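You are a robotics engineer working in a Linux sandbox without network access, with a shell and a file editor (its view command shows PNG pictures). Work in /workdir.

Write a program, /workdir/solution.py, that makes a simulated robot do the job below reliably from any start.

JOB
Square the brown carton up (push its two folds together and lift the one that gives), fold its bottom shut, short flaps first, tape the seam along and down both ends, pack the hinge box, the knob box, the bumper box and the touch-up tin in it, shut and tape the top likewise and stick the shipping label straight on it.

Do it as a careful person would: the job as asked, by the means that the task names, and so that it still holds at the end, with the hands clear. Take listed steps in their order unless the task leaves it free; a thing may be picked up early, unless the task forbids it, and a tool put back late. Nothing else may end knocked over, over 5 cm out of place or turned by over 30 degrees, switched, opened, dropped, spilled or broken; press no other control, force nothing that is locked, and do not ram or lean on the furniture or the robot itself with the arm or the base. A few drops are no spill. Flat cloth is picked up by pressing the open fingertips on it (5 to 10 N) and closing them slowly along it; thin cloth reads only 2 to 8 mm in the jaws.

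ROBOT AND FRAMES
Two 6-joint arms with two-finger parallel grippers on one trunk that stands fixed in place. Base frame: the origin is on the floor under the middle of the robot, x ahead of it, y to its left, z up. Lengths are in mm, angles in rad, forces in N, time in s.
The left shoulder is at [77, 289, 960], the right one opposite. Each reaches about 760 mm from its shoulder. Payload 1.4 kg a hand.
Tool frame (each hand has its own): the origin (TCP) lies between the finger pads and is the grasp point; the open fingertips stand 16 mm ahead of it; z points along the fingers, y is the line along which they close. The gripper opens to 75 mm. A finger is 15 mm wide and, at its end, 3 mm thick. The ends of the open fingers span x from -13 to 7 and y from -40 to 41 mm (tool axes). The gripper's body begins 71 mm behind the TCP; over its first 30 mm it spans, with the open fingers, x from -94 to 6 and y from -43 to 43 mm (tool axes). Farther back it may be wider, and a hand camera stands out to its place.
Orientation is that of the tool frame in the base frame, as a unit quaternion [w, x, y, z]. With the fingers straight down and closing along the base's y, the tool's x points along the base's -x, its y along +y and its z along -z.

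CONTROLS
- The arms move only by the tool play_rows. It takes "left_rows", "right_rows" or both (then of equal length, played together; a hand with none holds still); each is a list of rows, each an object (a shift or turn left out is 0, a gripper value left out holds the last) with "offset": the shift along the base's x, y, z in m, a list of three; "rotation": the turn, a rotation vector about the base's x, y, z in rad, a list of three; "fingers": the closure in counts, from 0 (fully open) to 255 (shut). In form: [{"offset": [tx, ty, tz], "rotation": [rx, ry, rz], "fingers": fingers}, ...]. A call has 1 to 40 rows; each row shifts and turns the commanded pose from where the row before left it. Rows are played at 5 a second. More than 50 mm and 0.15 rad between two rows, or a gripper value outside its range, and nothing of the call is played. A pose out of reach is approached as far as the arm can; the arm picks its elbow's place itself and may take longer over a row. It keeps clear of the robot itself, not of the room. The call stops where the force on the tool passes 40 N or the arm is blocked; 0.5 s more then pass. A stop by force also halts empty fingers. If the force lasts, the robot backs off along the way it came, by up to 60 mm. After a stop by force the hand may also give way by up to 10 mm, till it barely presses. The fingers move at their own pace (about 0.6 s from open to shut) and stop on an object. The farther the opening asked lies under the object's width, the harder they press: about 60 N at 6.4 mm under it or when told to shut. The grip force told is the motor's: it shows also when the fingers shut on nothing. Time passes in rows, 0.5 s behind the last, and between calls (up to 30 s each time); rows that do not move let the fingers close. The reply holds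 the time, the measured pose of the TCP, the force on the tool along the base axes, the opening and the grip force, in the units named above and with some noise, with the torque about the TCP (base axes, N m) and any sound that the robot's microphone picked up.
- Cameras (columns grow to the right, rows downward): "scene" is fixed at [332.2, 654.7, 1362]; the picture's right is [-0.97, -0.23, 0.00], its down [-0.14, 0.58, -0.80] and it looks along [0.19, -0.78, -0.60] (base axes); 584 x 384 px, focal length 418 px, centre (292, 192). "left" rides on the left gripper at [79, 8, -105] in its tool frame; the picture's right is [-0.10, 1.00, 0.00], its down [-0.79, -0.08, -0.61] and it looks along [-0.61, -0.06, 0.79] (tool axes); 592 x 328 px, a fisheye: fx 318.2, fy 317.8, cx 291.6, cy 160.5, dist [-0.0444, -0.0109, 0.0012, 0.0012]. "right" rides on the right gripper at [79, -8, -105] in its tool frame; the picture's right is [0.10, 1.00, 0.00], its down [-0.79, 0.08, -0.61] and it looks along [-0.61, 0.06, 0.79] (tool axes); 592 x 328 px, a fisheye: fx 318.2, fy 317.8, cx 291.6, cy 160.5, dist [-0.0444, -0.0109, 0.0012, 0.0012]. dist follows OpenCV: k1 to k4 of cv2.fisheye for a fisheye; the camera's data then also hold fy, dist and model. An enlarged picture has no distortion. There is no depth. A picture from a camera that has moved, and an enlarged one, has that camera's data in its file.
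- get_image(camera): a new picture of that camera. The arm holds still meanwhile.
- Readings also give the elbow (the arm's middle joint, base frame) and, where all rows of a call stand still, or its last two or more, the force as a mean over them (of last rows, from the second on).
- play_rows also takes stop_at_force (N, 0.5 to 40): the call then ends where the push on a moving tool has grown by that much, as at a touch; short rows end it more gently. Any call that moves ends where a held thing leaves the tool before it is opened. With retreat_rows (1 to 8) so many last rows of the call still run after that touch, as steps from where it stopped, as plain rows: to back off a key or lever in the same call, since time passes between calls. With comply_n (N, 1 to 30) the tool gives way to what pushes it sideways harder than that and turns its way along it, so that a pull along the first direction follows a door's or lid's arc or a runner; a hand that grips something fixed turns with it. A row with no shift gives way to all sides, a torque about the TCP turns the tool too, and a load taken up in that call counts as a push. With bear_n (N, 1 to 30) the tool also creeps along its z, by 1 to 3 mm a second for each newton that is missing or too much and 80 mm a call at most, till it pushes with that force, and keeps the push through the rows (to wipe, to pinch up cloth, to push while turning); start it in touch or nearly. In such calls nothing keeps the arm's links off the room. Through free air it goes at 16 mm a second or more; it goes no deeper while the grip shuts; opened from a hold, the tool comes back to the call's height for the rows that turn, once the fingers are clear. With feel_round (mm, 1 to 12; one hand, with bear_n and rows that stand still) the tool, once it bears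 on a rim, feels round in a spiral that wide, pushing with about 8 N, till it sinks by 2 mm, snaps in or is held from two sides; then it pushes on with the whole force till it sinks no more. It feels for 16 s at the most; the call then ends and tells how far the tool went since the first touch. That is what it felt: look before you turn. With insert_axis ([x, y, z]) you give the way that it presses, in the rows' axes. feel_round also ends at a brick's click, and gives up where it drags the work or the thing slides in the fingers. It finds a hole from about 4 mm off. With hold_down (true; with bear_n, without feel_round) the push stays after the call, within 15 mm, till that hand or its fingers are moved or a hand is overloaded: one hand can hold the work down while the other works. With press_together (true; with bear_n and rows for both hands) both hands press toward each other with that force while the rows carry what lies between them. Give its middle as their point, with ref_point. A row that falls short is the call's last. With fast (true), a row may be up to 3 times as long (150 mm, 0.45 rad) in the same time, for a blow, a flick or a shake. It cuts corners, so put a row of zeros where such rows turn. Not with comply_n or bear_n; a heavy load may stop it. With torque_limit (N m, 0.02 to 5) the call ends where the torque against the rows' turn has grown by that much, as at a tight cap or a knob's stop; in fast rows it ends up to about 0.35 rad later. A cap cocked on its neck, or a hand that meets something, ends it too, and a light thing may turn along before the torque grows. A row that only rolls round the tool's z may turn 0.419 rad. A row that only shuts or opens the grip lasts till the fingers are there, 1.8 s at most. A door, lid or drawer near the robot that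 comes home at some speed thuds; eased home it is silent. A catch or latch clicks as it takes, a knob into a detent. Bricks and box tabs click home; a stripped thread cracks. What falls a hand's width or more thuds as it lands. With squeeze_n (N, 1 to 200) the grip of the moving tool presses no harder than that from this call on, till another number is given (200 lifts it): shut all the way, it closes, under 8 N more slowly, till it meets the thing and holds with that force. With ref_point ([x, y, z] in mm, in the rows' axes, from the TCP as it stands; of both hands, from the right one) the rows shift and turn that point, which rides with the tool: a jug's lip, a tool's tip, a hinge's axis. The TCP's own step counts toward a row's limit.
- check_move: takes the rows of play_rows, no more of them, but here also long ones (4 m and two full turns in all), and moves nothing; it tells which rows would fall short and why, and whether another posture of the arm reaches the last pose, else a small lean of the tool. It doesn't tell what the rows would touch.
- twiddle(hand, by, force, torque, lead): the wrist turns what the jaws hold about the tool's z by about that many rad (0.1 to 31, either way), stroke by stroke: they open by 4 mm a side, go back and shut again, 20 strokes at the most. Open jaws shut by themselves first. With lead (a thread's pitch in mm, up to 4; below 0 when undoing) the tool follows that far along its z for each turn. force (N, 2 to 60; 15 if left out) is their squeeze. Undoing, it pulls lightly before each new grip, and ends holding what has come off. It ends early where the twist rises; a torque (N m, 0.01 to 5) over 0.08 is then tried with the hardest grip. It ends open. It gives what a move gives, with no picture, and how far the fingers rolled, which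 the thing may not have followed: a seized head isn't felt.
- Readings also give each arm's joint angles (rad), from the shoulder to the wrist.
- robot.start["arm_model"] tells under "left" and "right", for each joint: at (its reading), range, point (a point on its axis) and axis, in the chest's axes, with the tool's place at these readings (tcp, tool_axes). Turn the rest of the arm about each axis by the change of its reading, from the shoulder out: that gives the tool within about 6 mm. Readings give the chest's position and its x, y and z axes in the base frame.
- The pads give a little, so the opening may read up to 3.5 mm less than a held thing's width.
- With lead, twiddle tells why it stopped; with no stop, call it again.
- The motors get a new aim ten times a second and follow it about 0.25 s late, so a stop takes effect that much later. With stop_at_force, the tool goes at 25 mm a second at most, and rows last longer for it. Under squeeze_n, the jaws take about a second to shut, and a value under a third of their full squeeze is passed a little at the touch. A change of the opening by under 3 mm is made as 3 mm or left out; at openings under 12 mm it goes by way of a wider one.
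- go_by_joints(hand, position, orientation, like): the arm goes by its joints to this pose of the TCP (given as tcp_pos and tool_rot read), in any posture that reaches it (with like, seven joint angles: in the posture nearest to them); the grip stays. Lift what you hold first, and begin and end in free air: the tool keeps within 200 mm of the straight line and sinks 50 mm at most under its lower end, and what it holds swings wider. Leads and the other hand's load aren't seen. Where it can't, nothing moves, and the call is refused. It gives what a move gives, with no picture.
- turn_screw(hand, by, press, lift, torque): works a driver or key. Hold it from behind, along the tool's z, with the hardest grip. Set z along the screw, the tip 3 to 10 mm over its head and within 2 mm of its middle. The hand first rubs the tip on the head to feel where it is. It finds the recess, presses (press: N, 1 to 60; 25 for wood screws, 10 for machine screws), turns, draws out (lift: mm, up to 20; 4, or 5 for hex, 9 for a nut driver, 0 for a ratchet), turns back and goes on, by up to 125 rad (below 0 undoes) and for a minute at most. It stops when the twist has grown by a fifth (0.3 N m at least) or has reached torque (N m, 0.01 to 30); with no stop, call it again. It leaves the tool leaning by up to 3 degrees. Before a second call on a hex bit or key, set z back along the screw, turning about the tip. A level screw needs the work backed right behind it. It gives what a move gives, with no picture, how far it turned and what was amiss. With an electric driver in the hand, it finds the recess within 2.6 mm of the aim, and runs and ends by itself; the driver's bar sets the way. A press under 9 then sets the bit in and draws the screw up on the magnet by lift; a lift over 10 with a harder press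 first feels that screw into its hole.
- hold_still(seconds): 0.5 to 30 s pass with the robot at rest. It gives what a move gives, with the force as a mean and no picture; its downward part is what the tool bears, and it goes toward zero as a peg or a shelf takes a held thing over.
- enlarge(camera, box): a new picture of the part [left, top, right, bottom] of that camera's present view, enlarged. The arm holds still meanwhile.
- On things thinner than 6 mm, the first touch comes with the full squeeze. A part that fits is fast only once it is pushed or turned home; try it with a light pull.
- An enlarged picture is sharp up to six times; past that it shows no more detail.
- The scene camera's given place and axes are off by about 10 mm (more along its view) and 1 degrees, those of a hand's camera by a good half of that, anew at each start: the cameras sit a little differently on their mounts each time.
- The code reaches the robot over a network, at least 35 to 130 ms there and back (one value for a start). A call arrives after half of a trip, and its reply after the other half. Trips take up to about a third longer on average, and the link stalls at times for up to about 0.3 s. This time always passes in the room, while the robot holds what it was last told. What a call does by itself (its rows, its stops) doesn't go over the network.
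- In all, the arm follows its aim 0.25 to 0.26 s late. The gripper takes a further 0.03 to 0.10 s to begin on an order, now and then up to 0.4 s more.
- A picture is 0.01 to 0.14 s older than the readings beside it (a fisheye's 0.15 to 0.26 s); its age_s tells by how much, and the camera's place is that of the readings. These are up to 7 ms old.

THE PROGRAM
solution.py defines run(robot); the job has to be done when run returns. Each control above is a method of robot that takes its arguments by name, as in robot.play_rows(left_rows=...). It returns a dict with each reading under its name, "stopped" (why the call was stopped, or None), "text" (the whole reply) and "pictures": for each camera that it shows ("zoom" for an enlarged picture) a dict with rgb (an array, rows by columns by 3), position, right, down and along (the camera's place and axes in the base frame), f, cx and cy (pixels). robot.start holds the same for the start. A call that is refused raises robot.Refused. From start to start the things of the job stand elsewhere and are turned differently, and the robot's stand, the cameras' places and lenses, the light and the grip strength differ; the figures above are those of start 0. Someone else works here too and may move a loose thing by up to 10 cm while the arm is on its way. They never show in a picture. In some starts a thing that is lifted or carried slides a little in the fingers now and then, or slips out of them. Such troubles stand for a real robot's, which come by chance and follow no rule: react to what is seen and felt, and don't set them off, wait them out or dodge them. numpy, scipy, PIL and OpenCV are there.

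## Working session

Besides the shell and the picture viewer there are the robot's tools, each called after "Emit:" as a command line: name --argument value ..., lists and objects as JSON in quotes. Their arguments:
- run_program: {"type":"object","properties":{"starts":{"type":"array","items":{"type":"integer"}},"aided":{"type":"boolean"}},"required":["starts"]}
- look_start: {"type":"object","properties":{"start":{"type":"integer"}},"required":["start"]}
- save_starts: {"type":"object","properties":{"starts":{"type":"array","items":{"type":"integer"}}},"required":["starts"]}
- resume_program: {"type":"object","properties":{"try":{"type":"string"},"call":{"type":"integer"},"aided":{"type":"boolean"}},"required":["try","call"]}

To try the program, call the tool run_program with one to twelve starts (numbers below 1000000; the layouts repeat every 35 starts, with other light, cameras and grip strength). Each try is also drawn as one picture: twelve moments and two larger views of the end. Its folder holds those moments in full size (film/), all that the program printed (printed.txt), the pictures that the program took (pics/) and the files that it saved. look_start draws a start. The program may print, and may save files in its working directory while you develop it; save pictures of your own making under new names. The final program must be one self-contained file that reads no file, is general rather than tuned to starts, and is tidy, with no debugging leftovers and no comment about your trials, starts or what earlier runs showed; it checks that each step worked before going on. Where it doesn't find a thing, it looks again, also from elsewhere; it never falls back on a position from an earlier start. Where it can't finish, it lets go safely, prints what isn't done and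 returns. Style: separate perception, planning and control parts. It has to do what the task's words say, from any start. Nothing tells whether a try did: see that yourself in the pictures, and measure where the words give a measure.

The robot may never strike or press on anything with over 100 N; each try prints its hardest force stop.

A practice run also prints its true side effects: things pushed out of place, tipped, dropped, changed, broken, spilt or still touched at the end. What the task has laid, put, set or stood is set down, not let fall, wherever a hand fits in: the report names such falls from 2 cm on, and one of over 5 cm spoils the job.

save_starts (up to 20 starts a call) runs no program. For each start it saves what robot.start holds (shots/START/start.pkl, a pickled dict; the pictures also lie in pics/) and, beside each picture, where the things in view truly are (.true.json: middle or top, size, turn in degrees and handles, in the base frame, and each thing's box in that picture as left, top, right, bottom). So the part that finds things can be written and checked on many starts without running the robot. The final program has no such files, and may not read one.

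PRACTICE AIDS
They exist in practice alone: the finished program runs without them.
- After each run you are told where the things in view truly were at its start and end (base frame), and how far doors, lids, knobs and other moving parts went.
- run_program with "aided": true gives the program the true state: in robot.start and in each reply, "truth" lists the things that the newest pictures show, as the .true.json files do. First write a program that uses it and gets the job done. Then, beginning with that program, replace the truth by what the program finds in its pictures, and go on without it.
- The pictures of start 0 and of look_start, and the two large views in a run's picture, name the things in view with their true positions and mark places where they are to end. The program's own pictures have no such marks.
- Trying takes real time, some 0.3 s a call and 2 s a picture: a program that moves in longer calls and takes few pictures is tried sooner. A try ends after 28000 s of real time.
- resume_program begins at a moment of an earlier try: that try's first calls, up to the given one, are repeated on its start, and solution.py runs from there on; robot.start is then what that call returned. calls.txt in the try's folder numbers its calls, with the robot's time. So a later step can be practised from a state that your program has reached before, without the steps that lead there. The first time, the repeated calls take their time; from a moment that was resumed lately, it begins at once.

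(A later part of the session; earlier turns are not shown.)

Emit:
run_program --starts '[143,144,145,148,150,152,154,157,160,162,168,172]'

```text
start 143: the program ran to its end; ended at 2255 s after 1078 calls; force stops 1, the hardest at 40 N; side effects: parcel label is still touched; parcel label does not stay where it was left; picture: runs/079_start143/film.png
truly, at the start (base frame, mm): brown carton middle [464.0, 142.0, 742.0], turned -103.0 degrees; hinge box middle [415.0, -220.0, 762.0], turned -132.0 degrees; brown carton inside top [421.0, 151.0, 828.0], turned -103.0 degrees; knob box middle [307.0, -166.0, 765.0], turned 161.0 degrees; bumper box middle [368.0, -339.0, 754.0], turned 54.0 degrees; touch-up tin middle [559.0, -402.0, 758.0], turned 153.0 degrees; shipping label middle [603.0, -248.0, 815.0], turned -105.0 degrees; brown carton front bottom flap middle [373.0, 162.0, 742.0], turned to 0.0 degrees (shut 90.0, open 0.0); brown carton left bottom flap middle [384.0, 196.0, 749.0], turned to 0.0 degrees (shut 90.0, open 0.0); brown carton back bottom flap middle [335.0, -4.0, 752.0], turned to 0.0 degrees (shut 90.0, open 0.0); brown carton left wall middle [472.0, 176.0, 749.0], turned to 2.0 degrees (shut 90.0, open 0.0); brown carton back wall middle [427.0, -24.0, 752.0], turned to 178.0 degrees (shut 90.0, open 0.0); brown carton front top flap middle [556.0, 121.0, 742.0], turned to 0.0 degrees (shut 90.0, open 0.0); brown carton left top flap middle [560.0, 156.0, 749.0], turned to 0.0 degrees (shut 90.0, open 0.0); brown carton back top flap middle [518.0, -45.0, 752.0], turned to 0.0 degrees (shut 90.0, open 0.0); red tape gun middle [425.0, 375.0, 769.0], turned 2.0 degrees
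truly, at the end (base frame, mm): brown carton middle [451.0, -32.0, 792.0], turned -154.0 degrees; shipping label middle [327.0, -355.0, 1008.0], turned 0.0 degrees; green profile block middle [370.0, -500.0, 761.0], turned -90.0 degrees; orange profile block middle [320.0, -558.0, 761.0], turned -90.0 degrees; yellow profile block middle [490.0, -500.0, 761.0], turned -90.0 degrees; brown carton right top flap middle [344.0, 12.0, 833.0], turned to 98.5 degrees (shut 90.0, open 0.0); red profile block middle [430.0, -558.0, 761.0], turned -90.0 degrees; red tape gun middle [424.0, 374.0, 769.0], turned 1.0 degrees; brown carton right wall middle [305.0, -5.0, 792.0], turned to 91.4 degrees (shut 90.0, open 0.0); brown carton front top flap middle [432.0, 7.0, 843.0], turned to 90.6 degrees (shut 90.0, open 0.0); label feeder middle [628.0, -255.0, 777.0], turned -106.0 degrees
truly, parts that move: brown carton front bottom flap turns from 90 (shut) to 0 (open) degrees: 0 at the start, 0 to 90.5 on the way, 90 at the end; brown carton left bottom flap turns from 90 (shut) to 0 (open) degrees: 0 at the start, 0 to 161.3 on the way, 89.7 at the end; brown carton back bottom flap turns from 90 (shut) to 0 (open) degrees: 0 at the start, 0 to 90.5 on the way, 90 at the end; brown carton left wall turns from 90 (shut) to 0 (open) degrees: 2 at the start, 2 to 135 on the way, 91.4 at the end; brown carton back wall turns from 90 (shut) to 0 (open) degrees: 178 at the start, 45 to 178 on the way, 88.6 at the end; brown carton front top flap turns from 90 (shut) to 0 (open) degrees: 0 at the start, -0.3 to 90.6 on the way, 90.6 at the end; brown carton left top flap turns from 90 (shut) to 0 (open) degrees: 0 at the start, 0 to 163 on the way, 98.8 at the end; brown carton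 back top flap turns from 90 (shut) to 0 (open) degrees: 0 at the start, 0 to 90.6 on the way, 90.4 at the end
Trouble: an arm was held up on its way.
Trouble: the label is not to be found.
Trouble: the label is not to be found.
Trouble: the label is not to be found.
Trouble: the label is not to be found.
Trouble: the label is not to be found.
Trouble: the label is not to be found.
Trouble: the label is not to be found.
Trouble: the label is not to be found.
Trouble: the label is not to be found.
Not done: sticking the label on.

start 144: the program ran to its end; ended at 1789 s after 880 calls; force stops 0; side effects: none; picture: runs/079_start144/film.png
truly, at the start (base frame, mm): brown carton middle [436.0, 286.0, 742.0], turned -91.0 degrees; hinge box middle [661.0, 69.0, 762.0], turned 80.0 degrees; brown carton inside top [391.0, 286.0, 828.0], turned -91.0 degrees; knob box middle [325.0, -275.0, 765.0], turned -120.0 degrees; bumper box middle [569.0, -33.0, 754.0], turned 172.0 degrees; touch-up tin middle [426.0, -254.0, 758.0], turned 24.0 degrees; shipping label middle [664.0, -146.0, 815.0], turned -101.0 degrees; brown carton front bottom flap middle [342.0, 287.0, 742.0], turned to 0.0 degrees (shut 90.0, open 0.0); brown carton left bottom flap middle [347.0, 322.0, 749.0], turned to 0.0 degrees (shut 90.0, open 0.0); brown carton right bottom flap middle [343.0, 82.0, 745.0], turned to -0.0 degrees (shut 90.0, open 0.0); brown carton back bottom flap middle [339.0, 117.0, 752.0], turned to 0.0 degrees (shut 90.0, open 0.0); brown carton left wall middle [437.0, 321.0, 749.0], turned to 2.0 degrees (shut 90.0, open 0.0); brown carton back wall middle [433.0, 116.0, 752.0], turned to 178.0 degrees (shut 90.0, open 0.0); brown carton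 left top flap middle [526.0, 319.0, 749.0], turned to 0.0 degrees (shut 90.0, open 0.0); brown carton front top flap middle [530.0, 284.0, 742.0], turned to 0.0 degrees (shut 90.0, open 0.0); brown carton back top flap middle [527.0, 114.0, 752.0], turned to 0.0 degrees (shut 90.0, open 0.0)
truly, at the end (base frame, mm): brown carton middle [452.0, -27.0, 792.0], turned -151.0 degrees; shipping label middle [422.0, 11.0, 845.0], turned -60.0 degrees; green profile block middle [370.0, -400.0, 761.0], turned -90.0 degrees; orange profile block middle [320.0, -458.0, 761.0], turned -90.0 degrees; red profile block middle [430.0, -458.0, 761.0], turned -90.0 degrees; yellow profile block middle [490.0, -400.0, 761.0], turned -90.0 degrees; brown carton right top flap middle [338.0, 11.0, 832.0], turned to 99.7 degrees (shut 90.0, open 0.0); brown carton right wall middle [301.0, -11.0, 792.0], turned to 87.8 degrees (shut 90.0, open 0.0); purple profile block middle [540.0, -458.0, 761.0], turned -90.0 degrees; brown carton front top flap middle [432.0, 11.0, 843.0], turned to 90.4 degrees (shut 90.0, open 0.0); red tape gun middle [467.0, 502.0, 769.0], turned 5.0 degrees
truly, parts that move: brown carton front bottom flap turns from 90 (shut) to 0 (open) degrees: 0 at the start, -0.4 to 90.5 on the way, 90 at the end; brown carton left bottom flap turns from 90 (shut) to 0 (open) degrees: 0 at the start, 0 to 161.6 on the way, 89.7 at the end; brown carton right bottom flap turns from 90 (shut) to 0 (open) degrees: -0 at the start, -0 to 155.5 on the way, 89.7 at the end; brown carton back bottom flap turns from 90 (shut) to 0 (open) degrees: 0 at the start, 0 to 90.4 on the way, 90 at the end; brown carton left wall turns from 90 (shut) to 0 (open) degrees: 2 at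 the start, 2 to 135 on the way, 87.8 at the end; brown carton back wall turns from 90 (shut) to 0 (open) degrees: 178 at the start, 45 to 178 on the way, 92.2 at the end; brown carton left top flap turns from 90 (shut) to 0 (open) degrees: 0 at the start, 0 to 159.1 on the way, 96.2 at the end; brown carton front top flap turns from 90 (shut) to 0 (open) degrees: 0 at the start, -0.1 to 90.4 on the way, 90.4 at the end
The carton is packed, taped and labelled.

start 145: the program ran to its end; ended at 1995 s after 964 calls; force stops 0; side effects: none; picture: runs/079_start145/film.png
truly, at the start (base frame, mm): brown carton middle [496.0, 195.0, 742.0], turned -106.0 degrees; hinge box middle [342.0, -330.0, 762.0], turned -6.0 degrees; brown carton inside top [453.0, 207.0, 828.0], turned -106.0 degrees; knob box middle [496.0, -353.0, 765.0], turned -99.0 degrees; bumper box middle [572.0, -178.0, 754.0], turned 147.0 degrees; touch-up tin middle [665.0, -100.0, 758.0], turned 19.0 degrees; shipping label middle [665.0, -210.0, 815.0], turned -90.0 degrees; brown carton back bottom flap middle [360.0, 57.0, 752.0], turned to 0.0 degrees (shut 90.0, open 0.0); brown carton front bottom flap middle [406.0, 221.0, 742.0], turned to 0.0 degrees (shut 90.0, open 0.0); brown carton left bottom flap middle [419.0, 253.0, 749.0], turned to 0.0 degrees (shut 90.0, open 0.0); brown carton right bottom flap middle [354.0, 22.0, 745.0], turned to -0.0 degrees (shut 90.0, open 0.0); brown carton right wall middle [441.0, -2.0, 745.0], turned to 2.0 degrees (shut 90.0, open 0.0); brown carton back wall middle [450.0, 32.0, 752.0], turned to 178.0 degrees (shut 90.0, open 0.0); brown carton left wall middle [506.0, 229.0, 749.0], turned to 2.0 degrees (shut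 90.0, open 0.0); brown carton right top flap middle [528.0, -26.0, 745.0], turned to -0.0 degrees (shut 90.0, open 0.0); green profile block middle [420.0, -450.0, 761.0], turned -90.0 degrees
truly, at the end (base frame, mm): brown carton middle [502.0, 63.0, 792.0], turned -66.0 degrees; shipping label middle [665.0, -210.0, 815.0], turned -90.0 degrees; green profile block middle [420.0, -450.0, 761.0], turned -90.0 degrees; brown carton back top flap middle [346.0, -14.0, 886.0], turned to -0.7 degrees (shut 90.0, open 0.0); orange profile block middle [370.0, -508.0, 761.0], turned -90.0 degrees; brown carton right top flap middle [455.0, -48.0, 832.0], turned to 99.8 degrees (shut 90.0, open 0.0); brown carton right wall middle [474.0, -86.0, 792.0], turned to 87.7 degrees (shut 90.0, open 0.0); red profile block middle [480.0, -508.0, 761.0], turned -90.0 degrees; brown carton back wall middle [346.0, -13.0, 792.0], turned to 92.3 degrees (shut 90.0, open 0.0); yellow profile block middle [540.0, -450.0, 761.0], turned -90.0 degrees; red tape gun middle [491.0, 454.0, 769.0], turned 4.0 degrees; brown carton right bottom flap middle [455.0, -47.0, 745.0], turned to 89.7 degrees (shut 90.0, open 0.0)
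truly, parts that move: brown carton back bottom flap turns from 90 (shut) to 0 (open) degrees: 0 at the start, 0 to 90.5 on the way, 90 at the end; brown carton front bottom flap turns from 90 (shut) to 0 (open) degrees: 0 at the start, 0 to 90.4 on the way, 90 at the end; brown carton left bottom flap turns from 90 (shut) to 0 (open) degrees: 0 at the start, 0 to 158.2 on the way, 89.7 at the end; brown carton right bottom flap turns from 90 (shut) to 0 (open) degrees: -0 at the start, -0 to 161.6 on the way, 89.7 at the end; brown carton right wall turns from 90 (shut) to 0 (open) degrees: 2 at the start, 2 to 135 on the way, 87.7 at the end; brown carton back wall turns from 90 (shut) to 0 (open) degrees: 178 at the start, 45 to 178 on the way, 92.3 at the end; brown carton left wall turns from 90 (shut) to 0 (open) degrees: 2 at the start, 2 to 135 on the way, 87.7 at the end; brown carton right top flap turns from 90 (shut) to 0 (open) degrees: -0 at the start, -0 to 163.3 on the way, 99.8 at the end
Trouble: an arm was held up on its way.
Trouble: an arm was held up on its way.
Trouble: an arm was held up on its way.
Trouble: there is no free way for the right arm.
Trouble: a short flap does not stay down.
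Trouble: a short flap does not stay down.
Trouble: a short flap does not stay down.
Trouble: a short flap does not stay down.
Trouble: a short flap does not stay down.
Trouble: a short flap does not stay down.
Trouble: a short flap does not stay down.
Trouble: a short flap does not stay down.
Trouble: a short flap does not stay down.
Trouble: a short flap does not stay down.
Not done: folding the top shut, taping the top, putting the tape gun back, sticking the label on.

start 148: the program ran to its end; ended at 442 s after 239 calls; force stops 0; side effects: none; picture: runs/079_start148/film.png
truly, at the start (base frame, mm): hinge box middle [325.0, -199.0, 762.0], turned -158.0 degrees; brown carton inside top [380.0, 155.0, 828.0], turned -90.0 degrees; knob box middle [343.0, -383.0, 765.0], turned -12.0 degrees; bumper box middle [368.0, -297.0, 754.0], turned 104.0 degrees; touch-up tin middle [454.0, -314.0, 758.0], turned -143.0 degrees; shipping label middle [615.0, -260.0, 815.0], turned -90.0 degrees; orange profile block middle [320.0, -558.0, 761.0], turned -90.0 degrees; green profile block middle [370.0, -500.0, 761.0], turned -90.0 degrees; red profile block middle [430.0, -558.0, 761.0], turned -90.0 degrees; brown carton back bottom flap middle [331.0, -15.0, 752.0], turned to 0.0 degrees (shut 90.0, open 0.0); brown carton front bottom flap middle [331.0, 155.0, 742.0], turned to 0.0 degrees (shut 90.0, open 0.0); brown carton left bottom flap middle [335.0, 190.0, 749.0], turned to 0.0 degrees (shut 90.0, open 0.0); brown carton right bottom flap middle [335.0, -50.0, 745.0], turned to -0.0 degrees (shut 90.0, open 0.0); yellow profile block middle [490.0, -500.0, 761.0], turned -90.0 degrees; brown carton back wall middle [425.0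, -15.0, 752.0], turned to 178.0 degrees (shut 90.0, open 0.0); brown carton left wall middle [425.0, 190.0, 749.0], turned to 2.0 degrees (shut 90.0, open 0.0)
truly, at the end (base frame, mm): brown carton middle [303.0, 27.0, 876.0], turned -94.0 degrees; hinge box middle [452.0, -422.0, 762.0], turned 179.0 degrees; brown carton inside top [389.0, 21.0, 921.0], turned -94.0 degrees; knob box middle [343.0, -383.0, 765.0], turned -12.0 degrees; bumper box middle [368.0, -297.0, 754.0], turned 104.0 degrees; touch-up tin middle [454.0, -314.0, 758.0], turned -143.0 degrees; shipping label middle [615.0, -260.0, 815.0], turned -90.0 degrees; brown carton right wall middle [381.0, -102.0, 876.0], turned to 89.3 degrees (shut 90.0, open 0.0); brown carton right bottom flap middle [384.0, -59.0, 916.0], turned to 100.2 degrees (shut 90.0, open 0.0); green profile block middle [370.0, -500.0, 761.0], turned -90.0 degrees; brown carton front bottom flap middle [303.0, 27.0, 970.0], turned to 0.7 degrees (shut 90.0, open 0.0); brown carton right top flap middle [381.0, -102.0, 787.0], turned to -0.0 degrees (shut 90.0, open 0.0); orange profile block middle [320.0, -558.0, 761.0], turned -90.0 degrees; brown carton back bottom flap middle [476.0, 13.0, 970.0], turned to 0.0 degrees (shut 90.0, open 0.0); red tape gun middle [485.0, 475.0, 769.0], turned -42.0 degrees; yellow profile block middle [490.0, -500.0, 761.0], turned -90.0 degrees
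truly, parts that move: brown carton back bottom flap turns from 90 (shut) to 0 (open) degrees: 0 at the start, 0 to 0 on the way, 0 at the end; brown carton front bottom flap turns from 90 (shut) to 0 (open) degrees: 0 at the start, 0 to 1 on the way, 0.7 at the end; brown carton left bottom flap turns from 90 (shut) to 0 (open) degrees: 0 at the start, 0 to 162.6 on the way, 99.4 at the end; brown carton right bottom flap turns from 90 (shut) to 0 (open) degrees: -0 at the start, -0 to 163.8 on the way, 100.2 at the end; brown carton back wall turns from 90 (shut) to 0 (open) degrees: 178 at the start, 45 to 178 on the way, 90.7 at the end; brown carton left wall turns from 90 (shut) to 0 (open) degrees: 2 at the start, 2 to 135 on the way, 89.3 at the end; brown carton right wall turns from 90 (shut) to 0 (open) degrees: 2 at the start, 2 to 135 on the way, 89.3 at the end; brown carton back top flap turns from 90 (shut) to 0 (open) degrees: 0 at the start, 0 to 0.1 on the way, 0.1 at the end
Trouble: an arm was held up on its way.
Trouble: an arm was held up on its way.
Trouble: an arm was held up on its way.
Trouble: an arm was held up on its way.
Trouble: an arm was held up on its way.
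Trouble: an arm was held up on its way.
Trouble: an arm was held up on its way.
Trouble: an arm was held up on its way.
Trouble: an arm was held up on its way.
Trouble: an arm was held up on its way.
Not done: folding the bottom shut, taping the bottom, packing the goods, folding the top shut, taping the top, putting the tape gun back, sticking the label on.

start 150: the program ran to its end; ended at 2196 s after 1107 calls; force stops 0; side effects: none; picture: runs/079_start150/film.png
truly, at the start (base frame, mm): brown carton middle [420.0, 218.0, 742.0], turned -75.0 degrees; hinge box middle [343.0, -146.0, 762.0], turned 91.0 degrees; brown carton inside top [377.0, 207.0, 828.0], turned -75.0 degrees; knob box middle [453.0, -341.0, 765.0], turned -60.0 degrees; bumper box middle [481.0, -135.0, 754.0], turned -108.0 degrees; touch-up tin middle [457.0, -232.0, 758.0], turned -62.0 degrees; shipping label middle [676.0, -267.0, 815.0], turned -80.0 degrees; orange profile block middle [370.0, -508.0, 761.0], turned -90.0 degrees; brown carton front bottom flap middle [329.0, 194.0, 742.0], turned to 0.0 degrees (shut 90.0, open 0.0); brown carton left bottom flap middle [324.0, 229.0, 749.0], turned to 0.0 degrees (shut 90.0, open 0.0); brown carton back bottom flap middle [374.0, 30.0, 752.0], turned to 0.0 degrees (shut 90.0, open 0.0); green profile block middle [420.0, -450.0, 761.0], turned -90.0 degrees; brown carton left wall middle [410.0, 252.0, 749.0], turned to 2.0 degrees (shut 90.0, open 0.0); brown carton right bottom flap middle [387.0, -3.0, 745.0], turned to -0.0 degrees (shut 90.0, open 0.0); brown carton back wall middle [464.0, 54.0, 752.0], turned to 178.0 degrees (shut 90.0, open 0.0); red profile block middle [480.0, -508.0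, 761.0], turned -90.0 degrees
truly, at the end (base frame, mm): brown carton middle [449.0, -38.0, 792.0], turned -155.0 degrees; shipping label middle [433.0, 3.0, 845.0], turned -63.0 degrees; green profile block middle [425.0, -450.0, 761.0], turned -91.0 degrees; orange profile block middle [370.0, -508.0, 761.0], turned -90.0 degrees; red profile block middle [480.0, -508.0, 761.0], turned -90.0 degrees; brown carton right top flap middle [341.0, 8.0, 834.0], turned to 97.4 degrees (shut 90.0, open 0.0); brown carton right wall middle [302.0, -9.0, 792.0], turned to 90.0 degrees (shut 90.0, open 0.0); yellow profile block middle [540.0, -450.0, 761.0], turned -90.0 degrees; brown carton front top flap middle [431.0, 2.0, 843.0], turned to 90.7 degrees (shut 90.0, open 0.0)
truly, parts that move: brown carton front bottom flap turns from 90 (shut) to 0 (open) degrees: 0 at the start, 0 to 90.8 on the way, 90 at the end; brown carton left bottom flap turns from 90 (shut) to 0 (open) degrees: 0 at the start, 0 to 160 on the way, 89.7 at the end; brown carton back bottom flap turns from 90 (shut) to 0 (open) degrees: 0 at the start, 0 to 90.8 on the way, 90 at the end; brown carton left wall turns from 90 (shut) to 0 (open) degrees: 2 at the start, 2 to 135 on the way, 90 at the end; brown carton right bottom flap turns from 90 (shut) to 0 (open) degrees: -0 at the start, -0 to 163.4 on the way, 89.8 at the end; brown carton back wall turns from 90 (shut) to 0 (open) degrees: 178 at the start, 45 to 178 on the way, 90 at the end; brown carton right wall turns from 90 (shut) to 0 (open) degrees: 2 at the start, 2 to 135 on the way, 90 at the end; brown carton left top flap turns from 90 (shut) to 0 (open) degrees: 0 at the start, 0 to 158.6 on the way, 96.9 at the end
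Trouble: an arm was held up on its way.
Trouble: the tape gun has been moved.
Trouble: the tape gun has slid in the fingers.
Trouble: the tape gun has slid in the fingers.
Trouble: the tape gun has slid in the fingers.
Trouble: the strip of tape is not whole.
The carton is packed, taped and labelled.

start 152: the program ran to its end; ended at 1815 s after 1014 calls; force stops 0; side effects: none; picture: runs/079_start152/film.png
truly, at the start (base frame, mm): brown carton middle [375.0, 205.0, 742.0], turned -90.0 degrees; hinge box middle [384.0, -140.0, 762.0], turned 46.0 degrees; brown carton inside top [330.0, 205.0, 828.0], turned -90.0 degrees; knob box middle [246.0, -306.0, 765.0], turned 170.0 degrees; bumper box middle [578.0, -13.0, 754.0], turned -106.0 degrees; touch-up tin middle [439.0, -305.0, 758.0], turned -91.0 degrees; shipping label middle [565.0, -210.0, 815.0], turned -90.0 degrees; brown carton left wall middle [375.0, 240.0, 749.0], turned to 2.0 degrees (shut 90.0, open 0.0); brown carton left bottom flap middle [285.0, 240.0, 749.0], turned to 0.0 degrees (shut 90.0, open 0.0); brown carton front bottom flap middle [281.0, 205.0, 742.0], turned to 0.0 degrees (shut 90.0, open 0.0); brown carton back bottom flap middle [281.0, 35.0, 752.0], turned to 0.0 degrees (shut 90.0, open 0.0); brown carton back wall middle [375.0, 35.0, 752.0], turned to 178.0 degrees (shut 90.0, open 0.0); brown carton left top flap middle [465.0, 240.0, 749.0], turned to 0.0 degrees (shut 90.0, open 0.0); brown carton front top flap middle [469.0, 205.0, 742.0], turned to 0.0 degrees (shut 90.0, open 0.0); brown carton back top flap middle [469.0, 35.0, 752.0], turned to 0.0 degrees (shut 90.0, open 0.0); red tape gun middle [394.0, 452.0, 769.0],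 turned 5.0 degrees
truly, at the end (base frame, mm): brown carton middle [438.0, -32.0, 792.0], turned -153.0 degrees; shipping label middle [422.0, 1.0, 845.0], turned -67.0 degrees; green profile block middle [320.0, -450.0, 761.0], turned -90.0 degrees; yellow profile block middle [440.0, -450.0, 761.0], turned -90.0 degrees; orange profile block middle [270.0, -508.0, 761.0], turned -90.0 degrees; red profile block middle [380.0, -508.0, 761.0], turned -90.0 degrees; red tape gun middle [393.0, 454.0, 769.0], turned 3.0 degrees; brown carton right top flap middle [331.0, 9.0, 838.0], turned to 92.1 degrees (shut 90.0, open 0.0); brown carton front top flap middle [418.0, 7.0, 843.0], turned to 90.3 degrees (shut 90.0, open 0.0); purple profile block middle [490.0, -508.0, 761.0], turned -90.0 degrees; brown carton right wall middle [292.0, -10.0, 792.0], turned to 91.6 degrees (shut 90.0, open 0.0); label feeder middle [593.0, -209.0, 777.0], turned -91.0 degrees
truly, parts that move: brown carton left wall turns from 90 (shut) to 0 (open) degrees: 2 at the start, 2 to 135 on the way, 91.6 at the end; brown carton left bottom flap turns from 90 (shut) to 0 (open) degrees: 0 at the start, 0 to 162.4 on the way, 89.7 at the end; brown carton front bottom flap turns from 90 (shut) to 0 (open) degrees: 0 at the start, -1.4 to 90.4 on the way, 90 at the end; brown carton back bottom flap turns from 90 (shut) to 0 (open) degrees: 0 at the start, -1.5 to 90.5 on the way, 90 at the end; brown carton back wall turns from 90 (shut) to 0 (open) degrees: 178 at the start, 45 to 178 on the way, 88.4 at the end; brown carton left top flap turns from 90 (shut) to 0 (open) degrees: 0 at the start, 0 to 162.2 on the way, 97.9 at the end; brown carton front top flap turns from 90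 (shut) to 0 (open) degrees: 0 at the start, -3.6 to 90.4 on the way, 90.3 at the end; brown carton back top flap turns from 90 (shut) to 0 (open) degrees: 0 at the start, 0 to 90.5 on the way, 90.2 at the end
The carton is packed, taped and labelled.

start 154: the program ran to its end; ended at 1145 s after 691 calls; force stops 0; side effects: none; picture: runs/079_start154/film.png
truly, at the start (base frame, mm): brown carton middle [525.0, 105.0, 742.0], turned -90.0 degrees; hinge box middle [575.0, -438.0, 762.0], turned -21.0 degrees; brown carton inside top [480.0, 105.0, 828.0], turned -90.0 degrees; knob box middle [442.0, -261.0, 765.0], turned 44.0 degrees; bumper box middle [561.0, -321.0, 754.0], turned -11.0 degrees; touch-up tin middle [714.0, -90.0, 758.0], turned -74.0 degrees; shipping label middle [715.0, -310.0, 815.0], turned -90.0 degrees; orange profile block middle [420.0, -608.0, 761.0], turned -90.0 degrees; brown carton front bottom flap middle [431.0, 105.0, 742.0], turned to 0.0 degrees (shut 90.0, open 0.0); brown carton left bottom flap middle [435.0, 140.0, 749.0], turned to 0.0 degrees (shut 90.0, open 0.0); green profile block middle [470.0, -550.0, 761.0], turned -90.0 degrees; brown carton back bottom flap middle [431.0, -65.0, 752.0], turned to 0.0 degrees (shut 90.0, open 0.0); brown carton right bottom flap middle [435.0, -100.0, 745.0], turned to -0.0 degrees (shut 90.0, open 0.0); brown carton left wall middle [525.0, 140.0, 749.0], turned to 2.0 degrees (shut 90.0, open 0.0); red profile block middle [530.0, -608.0, 761.0], turned -90.0 degrees; brown carton back wall middle [525.0, -65.0, 752.0], turned to 178.0 degrees (shut 90.0, open 0.0)
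truly, at the end (base frame, mm): brown carton middle [525.0, 105.0, 742.0], turned -90.0 degrees; hinge box middle [575.0, -438.0, 762.0], turned -21.0 degrees; brown carton inside top [480.0, 105.0, 828.0], turned -90.0 degrees; knob box middle [442.0, -261.0, 765.0], turned 44.0 degrees; bumper box middle [561.0, -321.0, 754.0], turned -11.0 degrees; touch-up tin middle [714.0, -90.0, 758.0], turned -74.0 degrees; shipping label middle [715.0, -310.0, 815.0], turned -90.0 degrees; brown carton right bottom flap middle [435.0, -100.0, 745.0], turned to -0.0 degrees (shut 90.0, open 0.0); green profile block middle [470.0, -550.0, 761.0], turned -90.0 degrees; brown carton back bottom flap middle [431.0, -65.0, 752.0], turned to 0.0 degrees (shut 90.0, open 0.0); orange profile block middle [420.0, -608.0, 761.0], turned -90.0 degrees
truly, parts that move: brown carton front bottom flap turns from 90 (shut) to 0 (open) degrees: 0 at the start, 0 to 0 on the way, 0 at the end; brown carton left bottom flap turns from 90 (shut) to 0 (open) degrees: 0 at the start, 0 to 0 on the way, 0 at the end; brown carton back bottom flap turns from 90 (shut) to 0 (open) degrees: 0 at the start, 0 to 0 on the way, 0 at the end; brown carton right bottom flap turns from 90 (shut) to 0 (open) degrees: -0 at the start, -0 to -0 on the way, -0 at the end; brown carton left wall turns from 90 (shut) to 0 (open) degrees: 2 at the start, 2 to 2 on the way, 2 at the end; brown carton back wall turns from 90 (shut) to 0 (open) degrees: 178 at the start, 178 to 178 on the way, 178 at the end; brown carton left top flap turns from 90 (shut) to 0 (open) degrees: 0 at the start, 0 to 0 on the way, 0 at the end; brown carton front top flap turns from 90 (shut) to 0 (open) degrees: 0 at the start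, 0 to 0 on the way, 0 at the end
Trouble: no flat carton is to be seen.
Trouble: no flat carton is to be seen.
Trouble: no flat carton is to be seen.
Trouble: no flat carton is to be seen.
Trouble: no flat carton is to be seen.
Trouble: no flat carton is to be seen.
Trouble: no flat carton is to be seen.
Trouble: no flat carton is to be seen.
Trouble: no flat carton is to be seen.
Trouble: no flat carton is to be seen.
Not done: making room on the table, squaring the carton up, folding the bottom shut, taping the bottom, packing the goods, folding the top shut, taping the top, putting the tape gun back, sticking the label on.

start 157: the program ran to its end; ended at 1575 s after 819 calls; force stops 0; side effects: none; picture: runs/079_start157/film.png
truly, at the start (base frame, mm): hinge box middle [476.0, -197.0, 762.0], turned -139.0 degrees; brown carton inside top [412.0, 154.0, 828.0], turned -89.0 degrees; knob box middle [567.0, -355.0, 765.0], turned 106.0 degrees; bumper box middle [702.0, -87.0, 754.0], turned -73.0 degrees; touch-up tin middle [372.0, -322.0, 758.0], turned -172.0 degrees; shipping label middle [665.0, -210.0, 815.0], turned -90.0 degrees; brown carton front bottom flap middle [363.0, 153.0, 742.0], turned to 0.0 degrees (shut 90.0, open 0.0); brown carton left bottom flap middle [366.0, 188.0, 749.0], turned to 0.0 degrees (shut 90.0, open 0.0); orange profile block middle [370.0, -508.0, 761.0], turned -90.0 degrees; green profile block middle [420.0, -450.0, 761.0], turned -90.0 degrees; brown carton back bottom flap middle [366.0, -17.0, 752.0], turned to 0.0 degrees (shut 90.0, open 0.0); brown carton left wall middle [456.0, 190.0, 749.0], turned to 2.0 degrees (shut 90.0, open 0.0); brown carton right bottom flap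 middle [371.0, -52.0, 745.0], turned to -0.0 degrees (shut 90.0, open 0.0); brown carton back wall middle [460.0, -15.0, 752.0], turned to 178.0 degrees (shut 90.0, open 0.0); red profile block middle [480.0, -508.0, 761.0], turned -90.0 degrees; brown carton right wall middle [461.0, -50.0, 745.0], turned to 2.0 degrees (shut 90.0, open 0.0)
truly, at the end (base frame, mm): brown carton middle [457.0, -35.0, 792.0], turned -153.0 degrees; shipping label middle [435.0, 1.0, 845.0], turned -65.0 degrees; green profile block middle [420.0, -450.0, 761.0], turned -90.0 degrees; orange profile block middle [370.0, -508.0, 761.0], turned -90.0 degrees; brown carton right top flap middle [343.0, 5.0, 834.0], turned to 97.2 degrees (shut 90.0, open 0.0); brown carton right wall middle [306.0, -16.0, 792.0], turned to 87.7 degrees (shut 90.0, open 0.0); red profile block middle [480.0, -508.0, 761.0], turned -90.0 degrees; yellow profile block middle [540.0, -450.0, 761.0], turned -90.0 degrees; brown carton front top flap middle [437.0, 3.0, 843.0], turned to 90.5 degrees (shut 90.0, open 0.0)
truly, parts that move: brown carton front bottom flap turns from 90 (shut) to 0 (open) degrees: 0 at the start, 0 to 90.5 on the way, 90 at the end; brown carton left bottom flap turns from 90 (shut) to 0 (open) degrees: 0 at the start, 0 to 160.7 on the way, 89.7 at the end; brown carton back bottom flap turns from 90 (shut) to 0 (open) degrees: 0 at the start, 0 to 90.6 on the way, 90 at the end; brown carton left wall turns from 90 (shut) to 0 (open) degrees: 2 at the start, 2 to 135 on the way, 87.7 at the end; brown carton right bottom flap turns from 90 (shut) to 0 (open) degrees: -0 at the start, -0 to 158.1 on the way, 89.8 at the end; brown carton back wall turns from 90 (shut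) to 0 (open) degrees: 178 at the start, 45 to 178 on the way, 92.3 at the end; brown carton right wall turns from 90 (shut) to 0 (open) degrees: 2 at the start, 2 to 135 on the way, 87.7 at the end; brown carton left top flap turns from 90 (shut) to 0 (open) degrees: 0 at the start, 0 to 164.7 on the way, 99.5 at the end
The carton is packed, taped and labelled.

start 160: the program ran to its end; ended at 1855 s after 941 calls; force stops 0; side effects: none; picture: runs/079_start160/film.png
truly, at the start (base frame, mm): brown carton middle [372.0, 197.0, 742.0], turned -80.0 degrees; hinge box middle [393.0, -162.0, 762.0], turned 168.0 degrees; brown carton inside top [328.0, 190.0, 828.0], turned -80.0 degrees; knob box middle [392.0, -357.0, 765.0], turned 179.0 degrees; bumper box middle [603.0, -41.0, 754.0], turned 100.0 degrees; touch-up tin middle [603.0, 62.0, 758.0], turned -29.0 degrees; shipping label middle [641.0, -207.0, 815.0], turned -98.0 degrees; brown carton front bottom flap middle [280.0, 182.0, 742.0], turned to 0.0 degrees (shut 90.0, open 0.0); brown carton left bottom flap middle [278.0, 217.0, 749.0], turned to 0.0 degrees (shut 90.0, open 0.0); brown carton left wall middle [366.0, 232.0, 749.0], turned to 2.0 degrees (shut 90.0, open 0.0); brown carton back bottom flap middle [308.0, 14.0, 752.0], turned to 0.0 degrees (shut 90.0, open 0.0); brown carton back wall middle [401.0, 30.0, 752.0], turned to 178.0 degrees (shut 90.0, open 0.0); brown carton front top flap middle [465.0, 213.0, 742.0], turned to 0.0 degrees (shut 90.0, open 0.0); brown carton left top flap middle [455.0, 247.0, 749.0], turned to 0.0 degrees (shut 90.0, open 0.0); brown carton back top flap middle [493.0, 46.0, 752.0], turned to 0.0 degrees (shut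 90.0, open 0.0); green profile block middle [420.0, -450.0, 761.0], turned -90.0 degrees
truly, at the end (base frame, mm): brown carton middle [459.0, -36.0, 792.0], turned -153.0 degrees; shipping label middle [436.0, 0.0, 845.0], turned -64.0 degrees; green profile block middle [420.0, -450.0, 761.0], turned -90.0 degrees; orange profile block middle [370.0, -508.0, 761.0], turned -90.0 degrees; brown carton right top flap middle [345.0, 5.0, 835.0], turned to 95.1 degrees (shut 90.0, open 0.0); red profile block middle [480.0, -508.0, 761.0], turned -90.0 degrees; red tape gun middle [473.0, 458.0, 769.0], turned 11.0 degrees; brown carton right wall middle [308.0, -16.0, 792.0], turned to 87.8 degrees (shut 90.0, open 0.0); yellow profile block middle [540.0, -450.0, 761.0], turned -90.0 degrees; brown carton front top flap middle [439.0, 2.0, 843.0], turned to 90.4 degrees (shut 90.0, open 0.0)
truly, parts that move: brown carton front bottom flap turns from 90 (shut) to 0 (open) degrees: 0 at the start, -0.8 to 90.4 on the way, 90 at the end; brown carton left bottom flap turns from 90 (shut) to 0 (open) degrees: 0 at the start, 0 to 158.2 on the way, 89.7 at the end; brown carton left wall turns from 90 (shut) to 0 (open) degrees: 2 at the start, 2 to 135 on the way, 87.8 at the end; brown carton back bottom flap turns from 90 (shut) to 0 (open) degrees: 0 at the start, -1.1 to 90.4 on the way, 90 at the end; brown carton back wall turns from 90 (shut) to 0 (open) degrees: 178 at the start, 45 to 178 on the way, 92.2 at the end; brown carton front top flap turns from 90 (shut) to 0 (open) degrees: 0 at the start, 0 to 90.5 on the way, 90.4 at the end; brown carton left top flap turns from 90 (shut) to 0 (open) degrees: 0 at the start, 0 to 161.5 on the way, 97.6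 at the end; brown carton back top flap turns from 90 (shut) to 0 (open) degrees: 0 at the start, 0 to 90.4 on the way, 90.1 at the end
Trouble: the bumper box was missed.
Trouble: the tape gun has slid in the fingers.
The carton is packed, taped and labelled.

start 162: the program ran to its end; ended at 2220 s after 1134 calls; force stops 0; side effects: none; picture: runs/079_start162/film.png
truly, at the start (base frame, mm): brown carton middle [496.0, 302.0, 742.0], turned -92.0 degrees; hinge box middle [423.0, -132.0, 762.0], turned 36.0 degrees; brown carton inside top [451.0, 304.0, 828.0], turned -92.0 degrees; knob box middle [522.0, -55.0, 765.0], turned 100.0 degrees; bumper box middle [737.0, -73.0, 754.0], turned -17.0 degrees; touch-up tin middle [513.0, -281.0, 758.0], turned -50.0 degrees; shipping label middle [660.0, -196.0, 815.0], turned -114.0 degrees; orange profile block middle [420.0, -458.0, 761.0], turned -90.0 degrees; brown carton back bottom flap middle [394.0, 136.0, 752.0], turned to 0.0 degrees (shut 90.0, open 0.0); brown carton front bottom flap middle [402.0, 306.0, 742.0], turned to 0.0 degrees (shut 90.0, open 0.0); brown carton left bottom flap middle [407.0, 341.0, 749.0], turned to 0.0 degrees (shut 90.0, open 0.0); brown carton right bottom flap middle [397.0, 101.0, 745.0], turned to -0.0 degrees (shut 90.0, open 0.0); green profile block middle [470.0, -400.0, 761.0], turned -90.0 degrees; brown carton back wall middle [488.0, 132.0, 752.0], turned to 178.0 degrees (shut 90.0, open 0.0); brown carton left wall middle [497.0, 337.0, 749.0], turned to 2.0 degrees (shut 90.0, open 0.0); brown carton right wall middle [487.0, 97.0, 745.0], turned to 2.0 degrees (shut 90.0, open 0.0)
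truly, at the end (base frame, mm): brown carton middle [453.0, -31.0, 792.0], turned -154.0 degrees; shipping label middle [433.0, 7.0, 845.0], turned -62.0 degrees; orange profile block middle [420.0, -458.0, 761.0], turned -90.0 degrees; green profile block middle [470.0, -400.0, 761.0], turned -90.0 degrees; brown carton right top flap middle [340.0, 12.0, 834.0], turned to 96.5 degrees (shut 90.0, open 0.0); red profile block middle [530.0, -458.0, 761.0], turned -90.0 degrees; brown carton right wall middle [302.0, -8.0, 792.0], turned to 87.8 degrees (shut 90.0, open 0.0); brown carton front top flap middle [434.0, 8.0, 843.0], turned to 90.4 degrees (shut 90.0, open 0.0); yellow profile block middle [590.0, -400.0, 761.0], turned -90.0 degrees
truly, parts that move: brown carton back bottom flap turns from 90 (shut) to 0 (open) degrees: 0 at the start, 0 to 90.5 on the way, 90 at the end; brown carton front bottom flap turns from 90 (shut) to 0 (open) degrees: 0 at the start, -0.1 to 90.6 on the way, 90 at the end; brown carton left bottom flap turns from 90 (shut) to 0 (open) degrees: 0 at the start, 0 to 161 on the way, 89.7 at the end; brown carton right bottom flap turns from 90 (shut) to 0 (open) degrees: -0 at the start, -0 to 158.8 on the way, 89.7 at the end; brown carton back wall turns from 90 (shut) to 0 (open) degrees: 178 at the start, 45 to 178 on the way, 92.2 at the end; brown carton left wall turns from 90 (shut) to 0 (open) degrees: 2 at the start, 2 to 135 on the way, 87.8 at the end; brown carton right wall turns from 90 (shut) to 0 (open) degrees: 2 at the start, 2 to 135 on the way, 87.8 at the end; brown carton back top flap turns from 90 (shut) to 0 (open) degrees: 0 at the start, 0 to 90.4 on the way, 90.1 at the end
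Trouble: the tape gun has slid in the fingers.
Trouble: the tape gun has slid in the fingers.
Trouble: the tape gun has slid in the fingers.
Trouble: the tape gun has slid in the fingers.
The carton is packed, taped and labelled.

start 168: the program ran to its end; ended at 1620 s after 829 calls; force stops 0; side effects: none; picture: runs/079_start168/film.png
truly, at the start (base frame, mm): brown carton middle [502.0, 199.0, 742.0], turned -72.0 degrees; hinge box middle [601.0, -407.0, 762.0], turned 10.0 degrees; brown carton inside top [460.0, 185.0, 828.0], turned -72.0 degrees; knob box middle [575.0, -127.0, 765.0], turned 0.0 degrees; bumper box middle [569.0, -233.0, 754.0], turned -24.0 degrees; touch-up tin middle [494.0, -345.0, 758.0], turned -119.0 degrees; shipping label middle [775.0, -266.0, 815.0], turned -99.0 degrees; brown carton left bottom flap middle [406.0, 205.0, 749.0], turned to 0.0 degrees (shut 90.0, open 0.0); brown carton front bottom flap middle [413.0, 170.0, 742.0], turned to 0.0 degrees (shut 90.0, open 0.0); brown carton back bottom flap middle [465.0, 9.0, 752.0], turned to 0.0 degrees (shut 90.0, open 0.0); brown carton left wall middle [491.0, 233.0, 749.0], turned to 2.0 degrees (shut 90.0, open 0.0); brown carton right bottom flap middle [480.0, -24.0, 745.0], turned to -0.0 degrees (shut 90.0, open 0.0); orange profile block middle [470.0, -558.0, 761.0], turned -90.0 degrees; brown carton back wall middle [554.0, 37.0, 752.0], turned to 178.0 degrees (shut 90.0, open 0.0); green profile block middle [520.0, -500.0, 761.0], turned -90.0 degrees; brown carton left top flap middle [577.0, 260.0, 749.0], turned to 0.0 degrees (shut 90.0, open 0.0)
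truly, at the end (base frame, mm): brown carton middle [460.0, -30.0, 792.0], turned -150.0 degrees; shipping label middle [441.0, 13.0, 844.0], turned -61.0 degrees; brown carton right top flap middle [349.0, 7.0, 832.0], turned to 99.9 degrees (shut 90.0, open 0.0); brown carton right wall middle [312.0, -14.0, 792.0], turned to 90.4 degrees (shut 90.0, open 0.0); green profile block middle [520.0, -500.0, 761.0], turned -90.0 degrees; brown carton front top flap middle [439.0, 8.0, 842.0], turned to 90.8 degrees (shut 90.0, open 0.0); orange profile block middle [470.0, -558.0, 761.0], turned -90.0 degrees
truly, parts that move: brown carton left bottom flap turns from 90 (shut) to 0 (open) degrees: 0 at the start, 0 to 159.7 on the way, 89.7 at the end; brown carton front bottom flap turns from 90 (shut) to 0 (open) degrees: 0 at the start, 0 to 90.6 on the way, 90 at the end; brown carton back bottom flap turns from 90 (shut) to 0 (open) degrees: 0 at the start, 0 to 90.7 on the way, 90 at the end; brown carton left wall turns from 90 (shut) to 0 (open) degrees: 2 at the start, 2 to 135 on the way, 90.4 at the end; brown carton right bottom flap turns from 90 (shut) to 0 (open) degrees: -0 at the start, -0 to 159.1 on the way, 89.8 at the end; brown carton back wall turns from 90 (shut) to 0 (open) degrees: 178 at the start, 45 to 178 on the way, 89.6 at the end; brown carton left top flap turns from 90 (shut) to 0 (open) degrees: 0 at the start, 0 to 162.5 on the way, 98.6 at the end; brown carton front top flap turns from 90 (shut) to 0 (open) degrees: 0 at the start, -1.5 to 90.8 on the way, 90.8 at the end
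The carton is packed, taped and labelled.

start 172: the program ran to its end; ended at 1585 s after 829 calls; force stops 0; side effects: none; picture: runs/079_start172/film.png
truly, at the start (base frame, mm): brown carton middle [455.0, 199.0, 742.0], turned -86.0 degrees; hinge box middle [508.0, -151.0, 762.0], turned -164.0 degrees; brown carton inside top [411.0, 196.0, 828.0], turned -86.0 degrees; knob box middle [369.0, -141.0, 765.0], turned -148.0 degrees; bumper box middle [606.0, -339.0, 754.0], turned 18.0 degrees; touch-up tin middle [477.0, -362.0, 758.0], turned -110.0 degrees; shipping label middle [726.0, -201.0, 815.0], turned -90.0 degrees; orange profile block middle [370.0, -508.0, 761.0], turned -90.0 degrees; green profile block middle [420.0, -450.0, 761.0], turned -90.0 degrees; brown carton back bottom flap middle [372.0, 23.0, 752.0], turned to 0.0 degrees (shut 90.0, open 0.0); red profile block middle [480.0, -508.0, 761.0], turned -90.0 degrees; brown carton front bottom flap middle [361.0, 193.0, 742.0], turned to 0.0 degrees (shut 90.0, open 0.0); brown carton left bottom flap middle [363.0, 228.0, 749.0], turned to 0.0 degrees (shut 90.0, open 0.0); brown carton back wall middle [466.0, 29.0, 752.0], turned to 178.0 degrees (shut 90.0, open 0.0); yellow profile block middle [540.0, -450.0, 761.0], turned -90.0 degrees; brown carton right wall middle [468.0, -6.0, 745.0], turned to 2.0 degrees (shut 90.0, open 0.0)
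truly, at the end (base frame, mm): brown carton middle [453.0, -31.0, 792.0], turned -153.0 degrees; shipping label middle [434.0, 4.0, 845.0], turned -63.0 degrees; green profile block middle [420.0, -450.0, 761.0], turned -90.0 degrees; orange profile block middle [370.0, -508.0, 761.0], turned -90.0 degrees; brown carton right top flap middle [340.0, 10.0, 832.0], turned to 99.6 degrees (shut 90.0, open 0.0); red profile block middle [480.0, -508.0, 761.0], turned -90.0 degrees; brown carton right wall middle [303.0, -10.0, 792.0], turned to 88.0 degrees (shut 90.0, open 0.0); yellow profile block middle [540.0, -450.0, 761.0], turned -90.0 degrees; brown carton front top flap middle [434.0, 7.0, 843.0], turned to 90.4 degrees (shut 90.0, open 0.0); red tape gun middle [498.0, 445.0, 769.0], turned -4.0 degrees
truly, parts that move: brown carton back bottom flap turns from 90 (shut) to 0 (open) degrees: 0 at the start, -1.4 to 90.6 on the way, 90 at the end; brown carton front bottom flap turns from 90 (shut) to 0 (open) degrees: 0 at the start, -1.4 to 90.7 on the way, 90 at the end; brown carton left bottom flap turns from 90 (shut) to 0 (open) degrees: 0 at the start, 0 to 163.4 on the way, 89.7 at the end; brown carton back wall turns from 90 (shut) to 0 (open) degrees: 178 at the start, 45 to 178 on the way, 92 at the end; brown carton right wall turns from 90 (shut) to 0 (open) degrees: 2 at the start, 2 to 135 on the way, 88 at the end; brown carton left wall turns from 90 (shut) to 0 (open) degrees: 2 at the start, 2 to 135 on the way, 88 at the end; brown carton back top flap turns from 90 (shut) to 0 (open) degrees: 0 at the start, 0 to 90.5 on the way, 90.2 at the end; brown carton left top flap turns from 90 (shut) to 0 (open) degrees: 0 at the start, 0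 to 155 on the way, 93.7 at the end
The carton is packed, taped and labelled.
```

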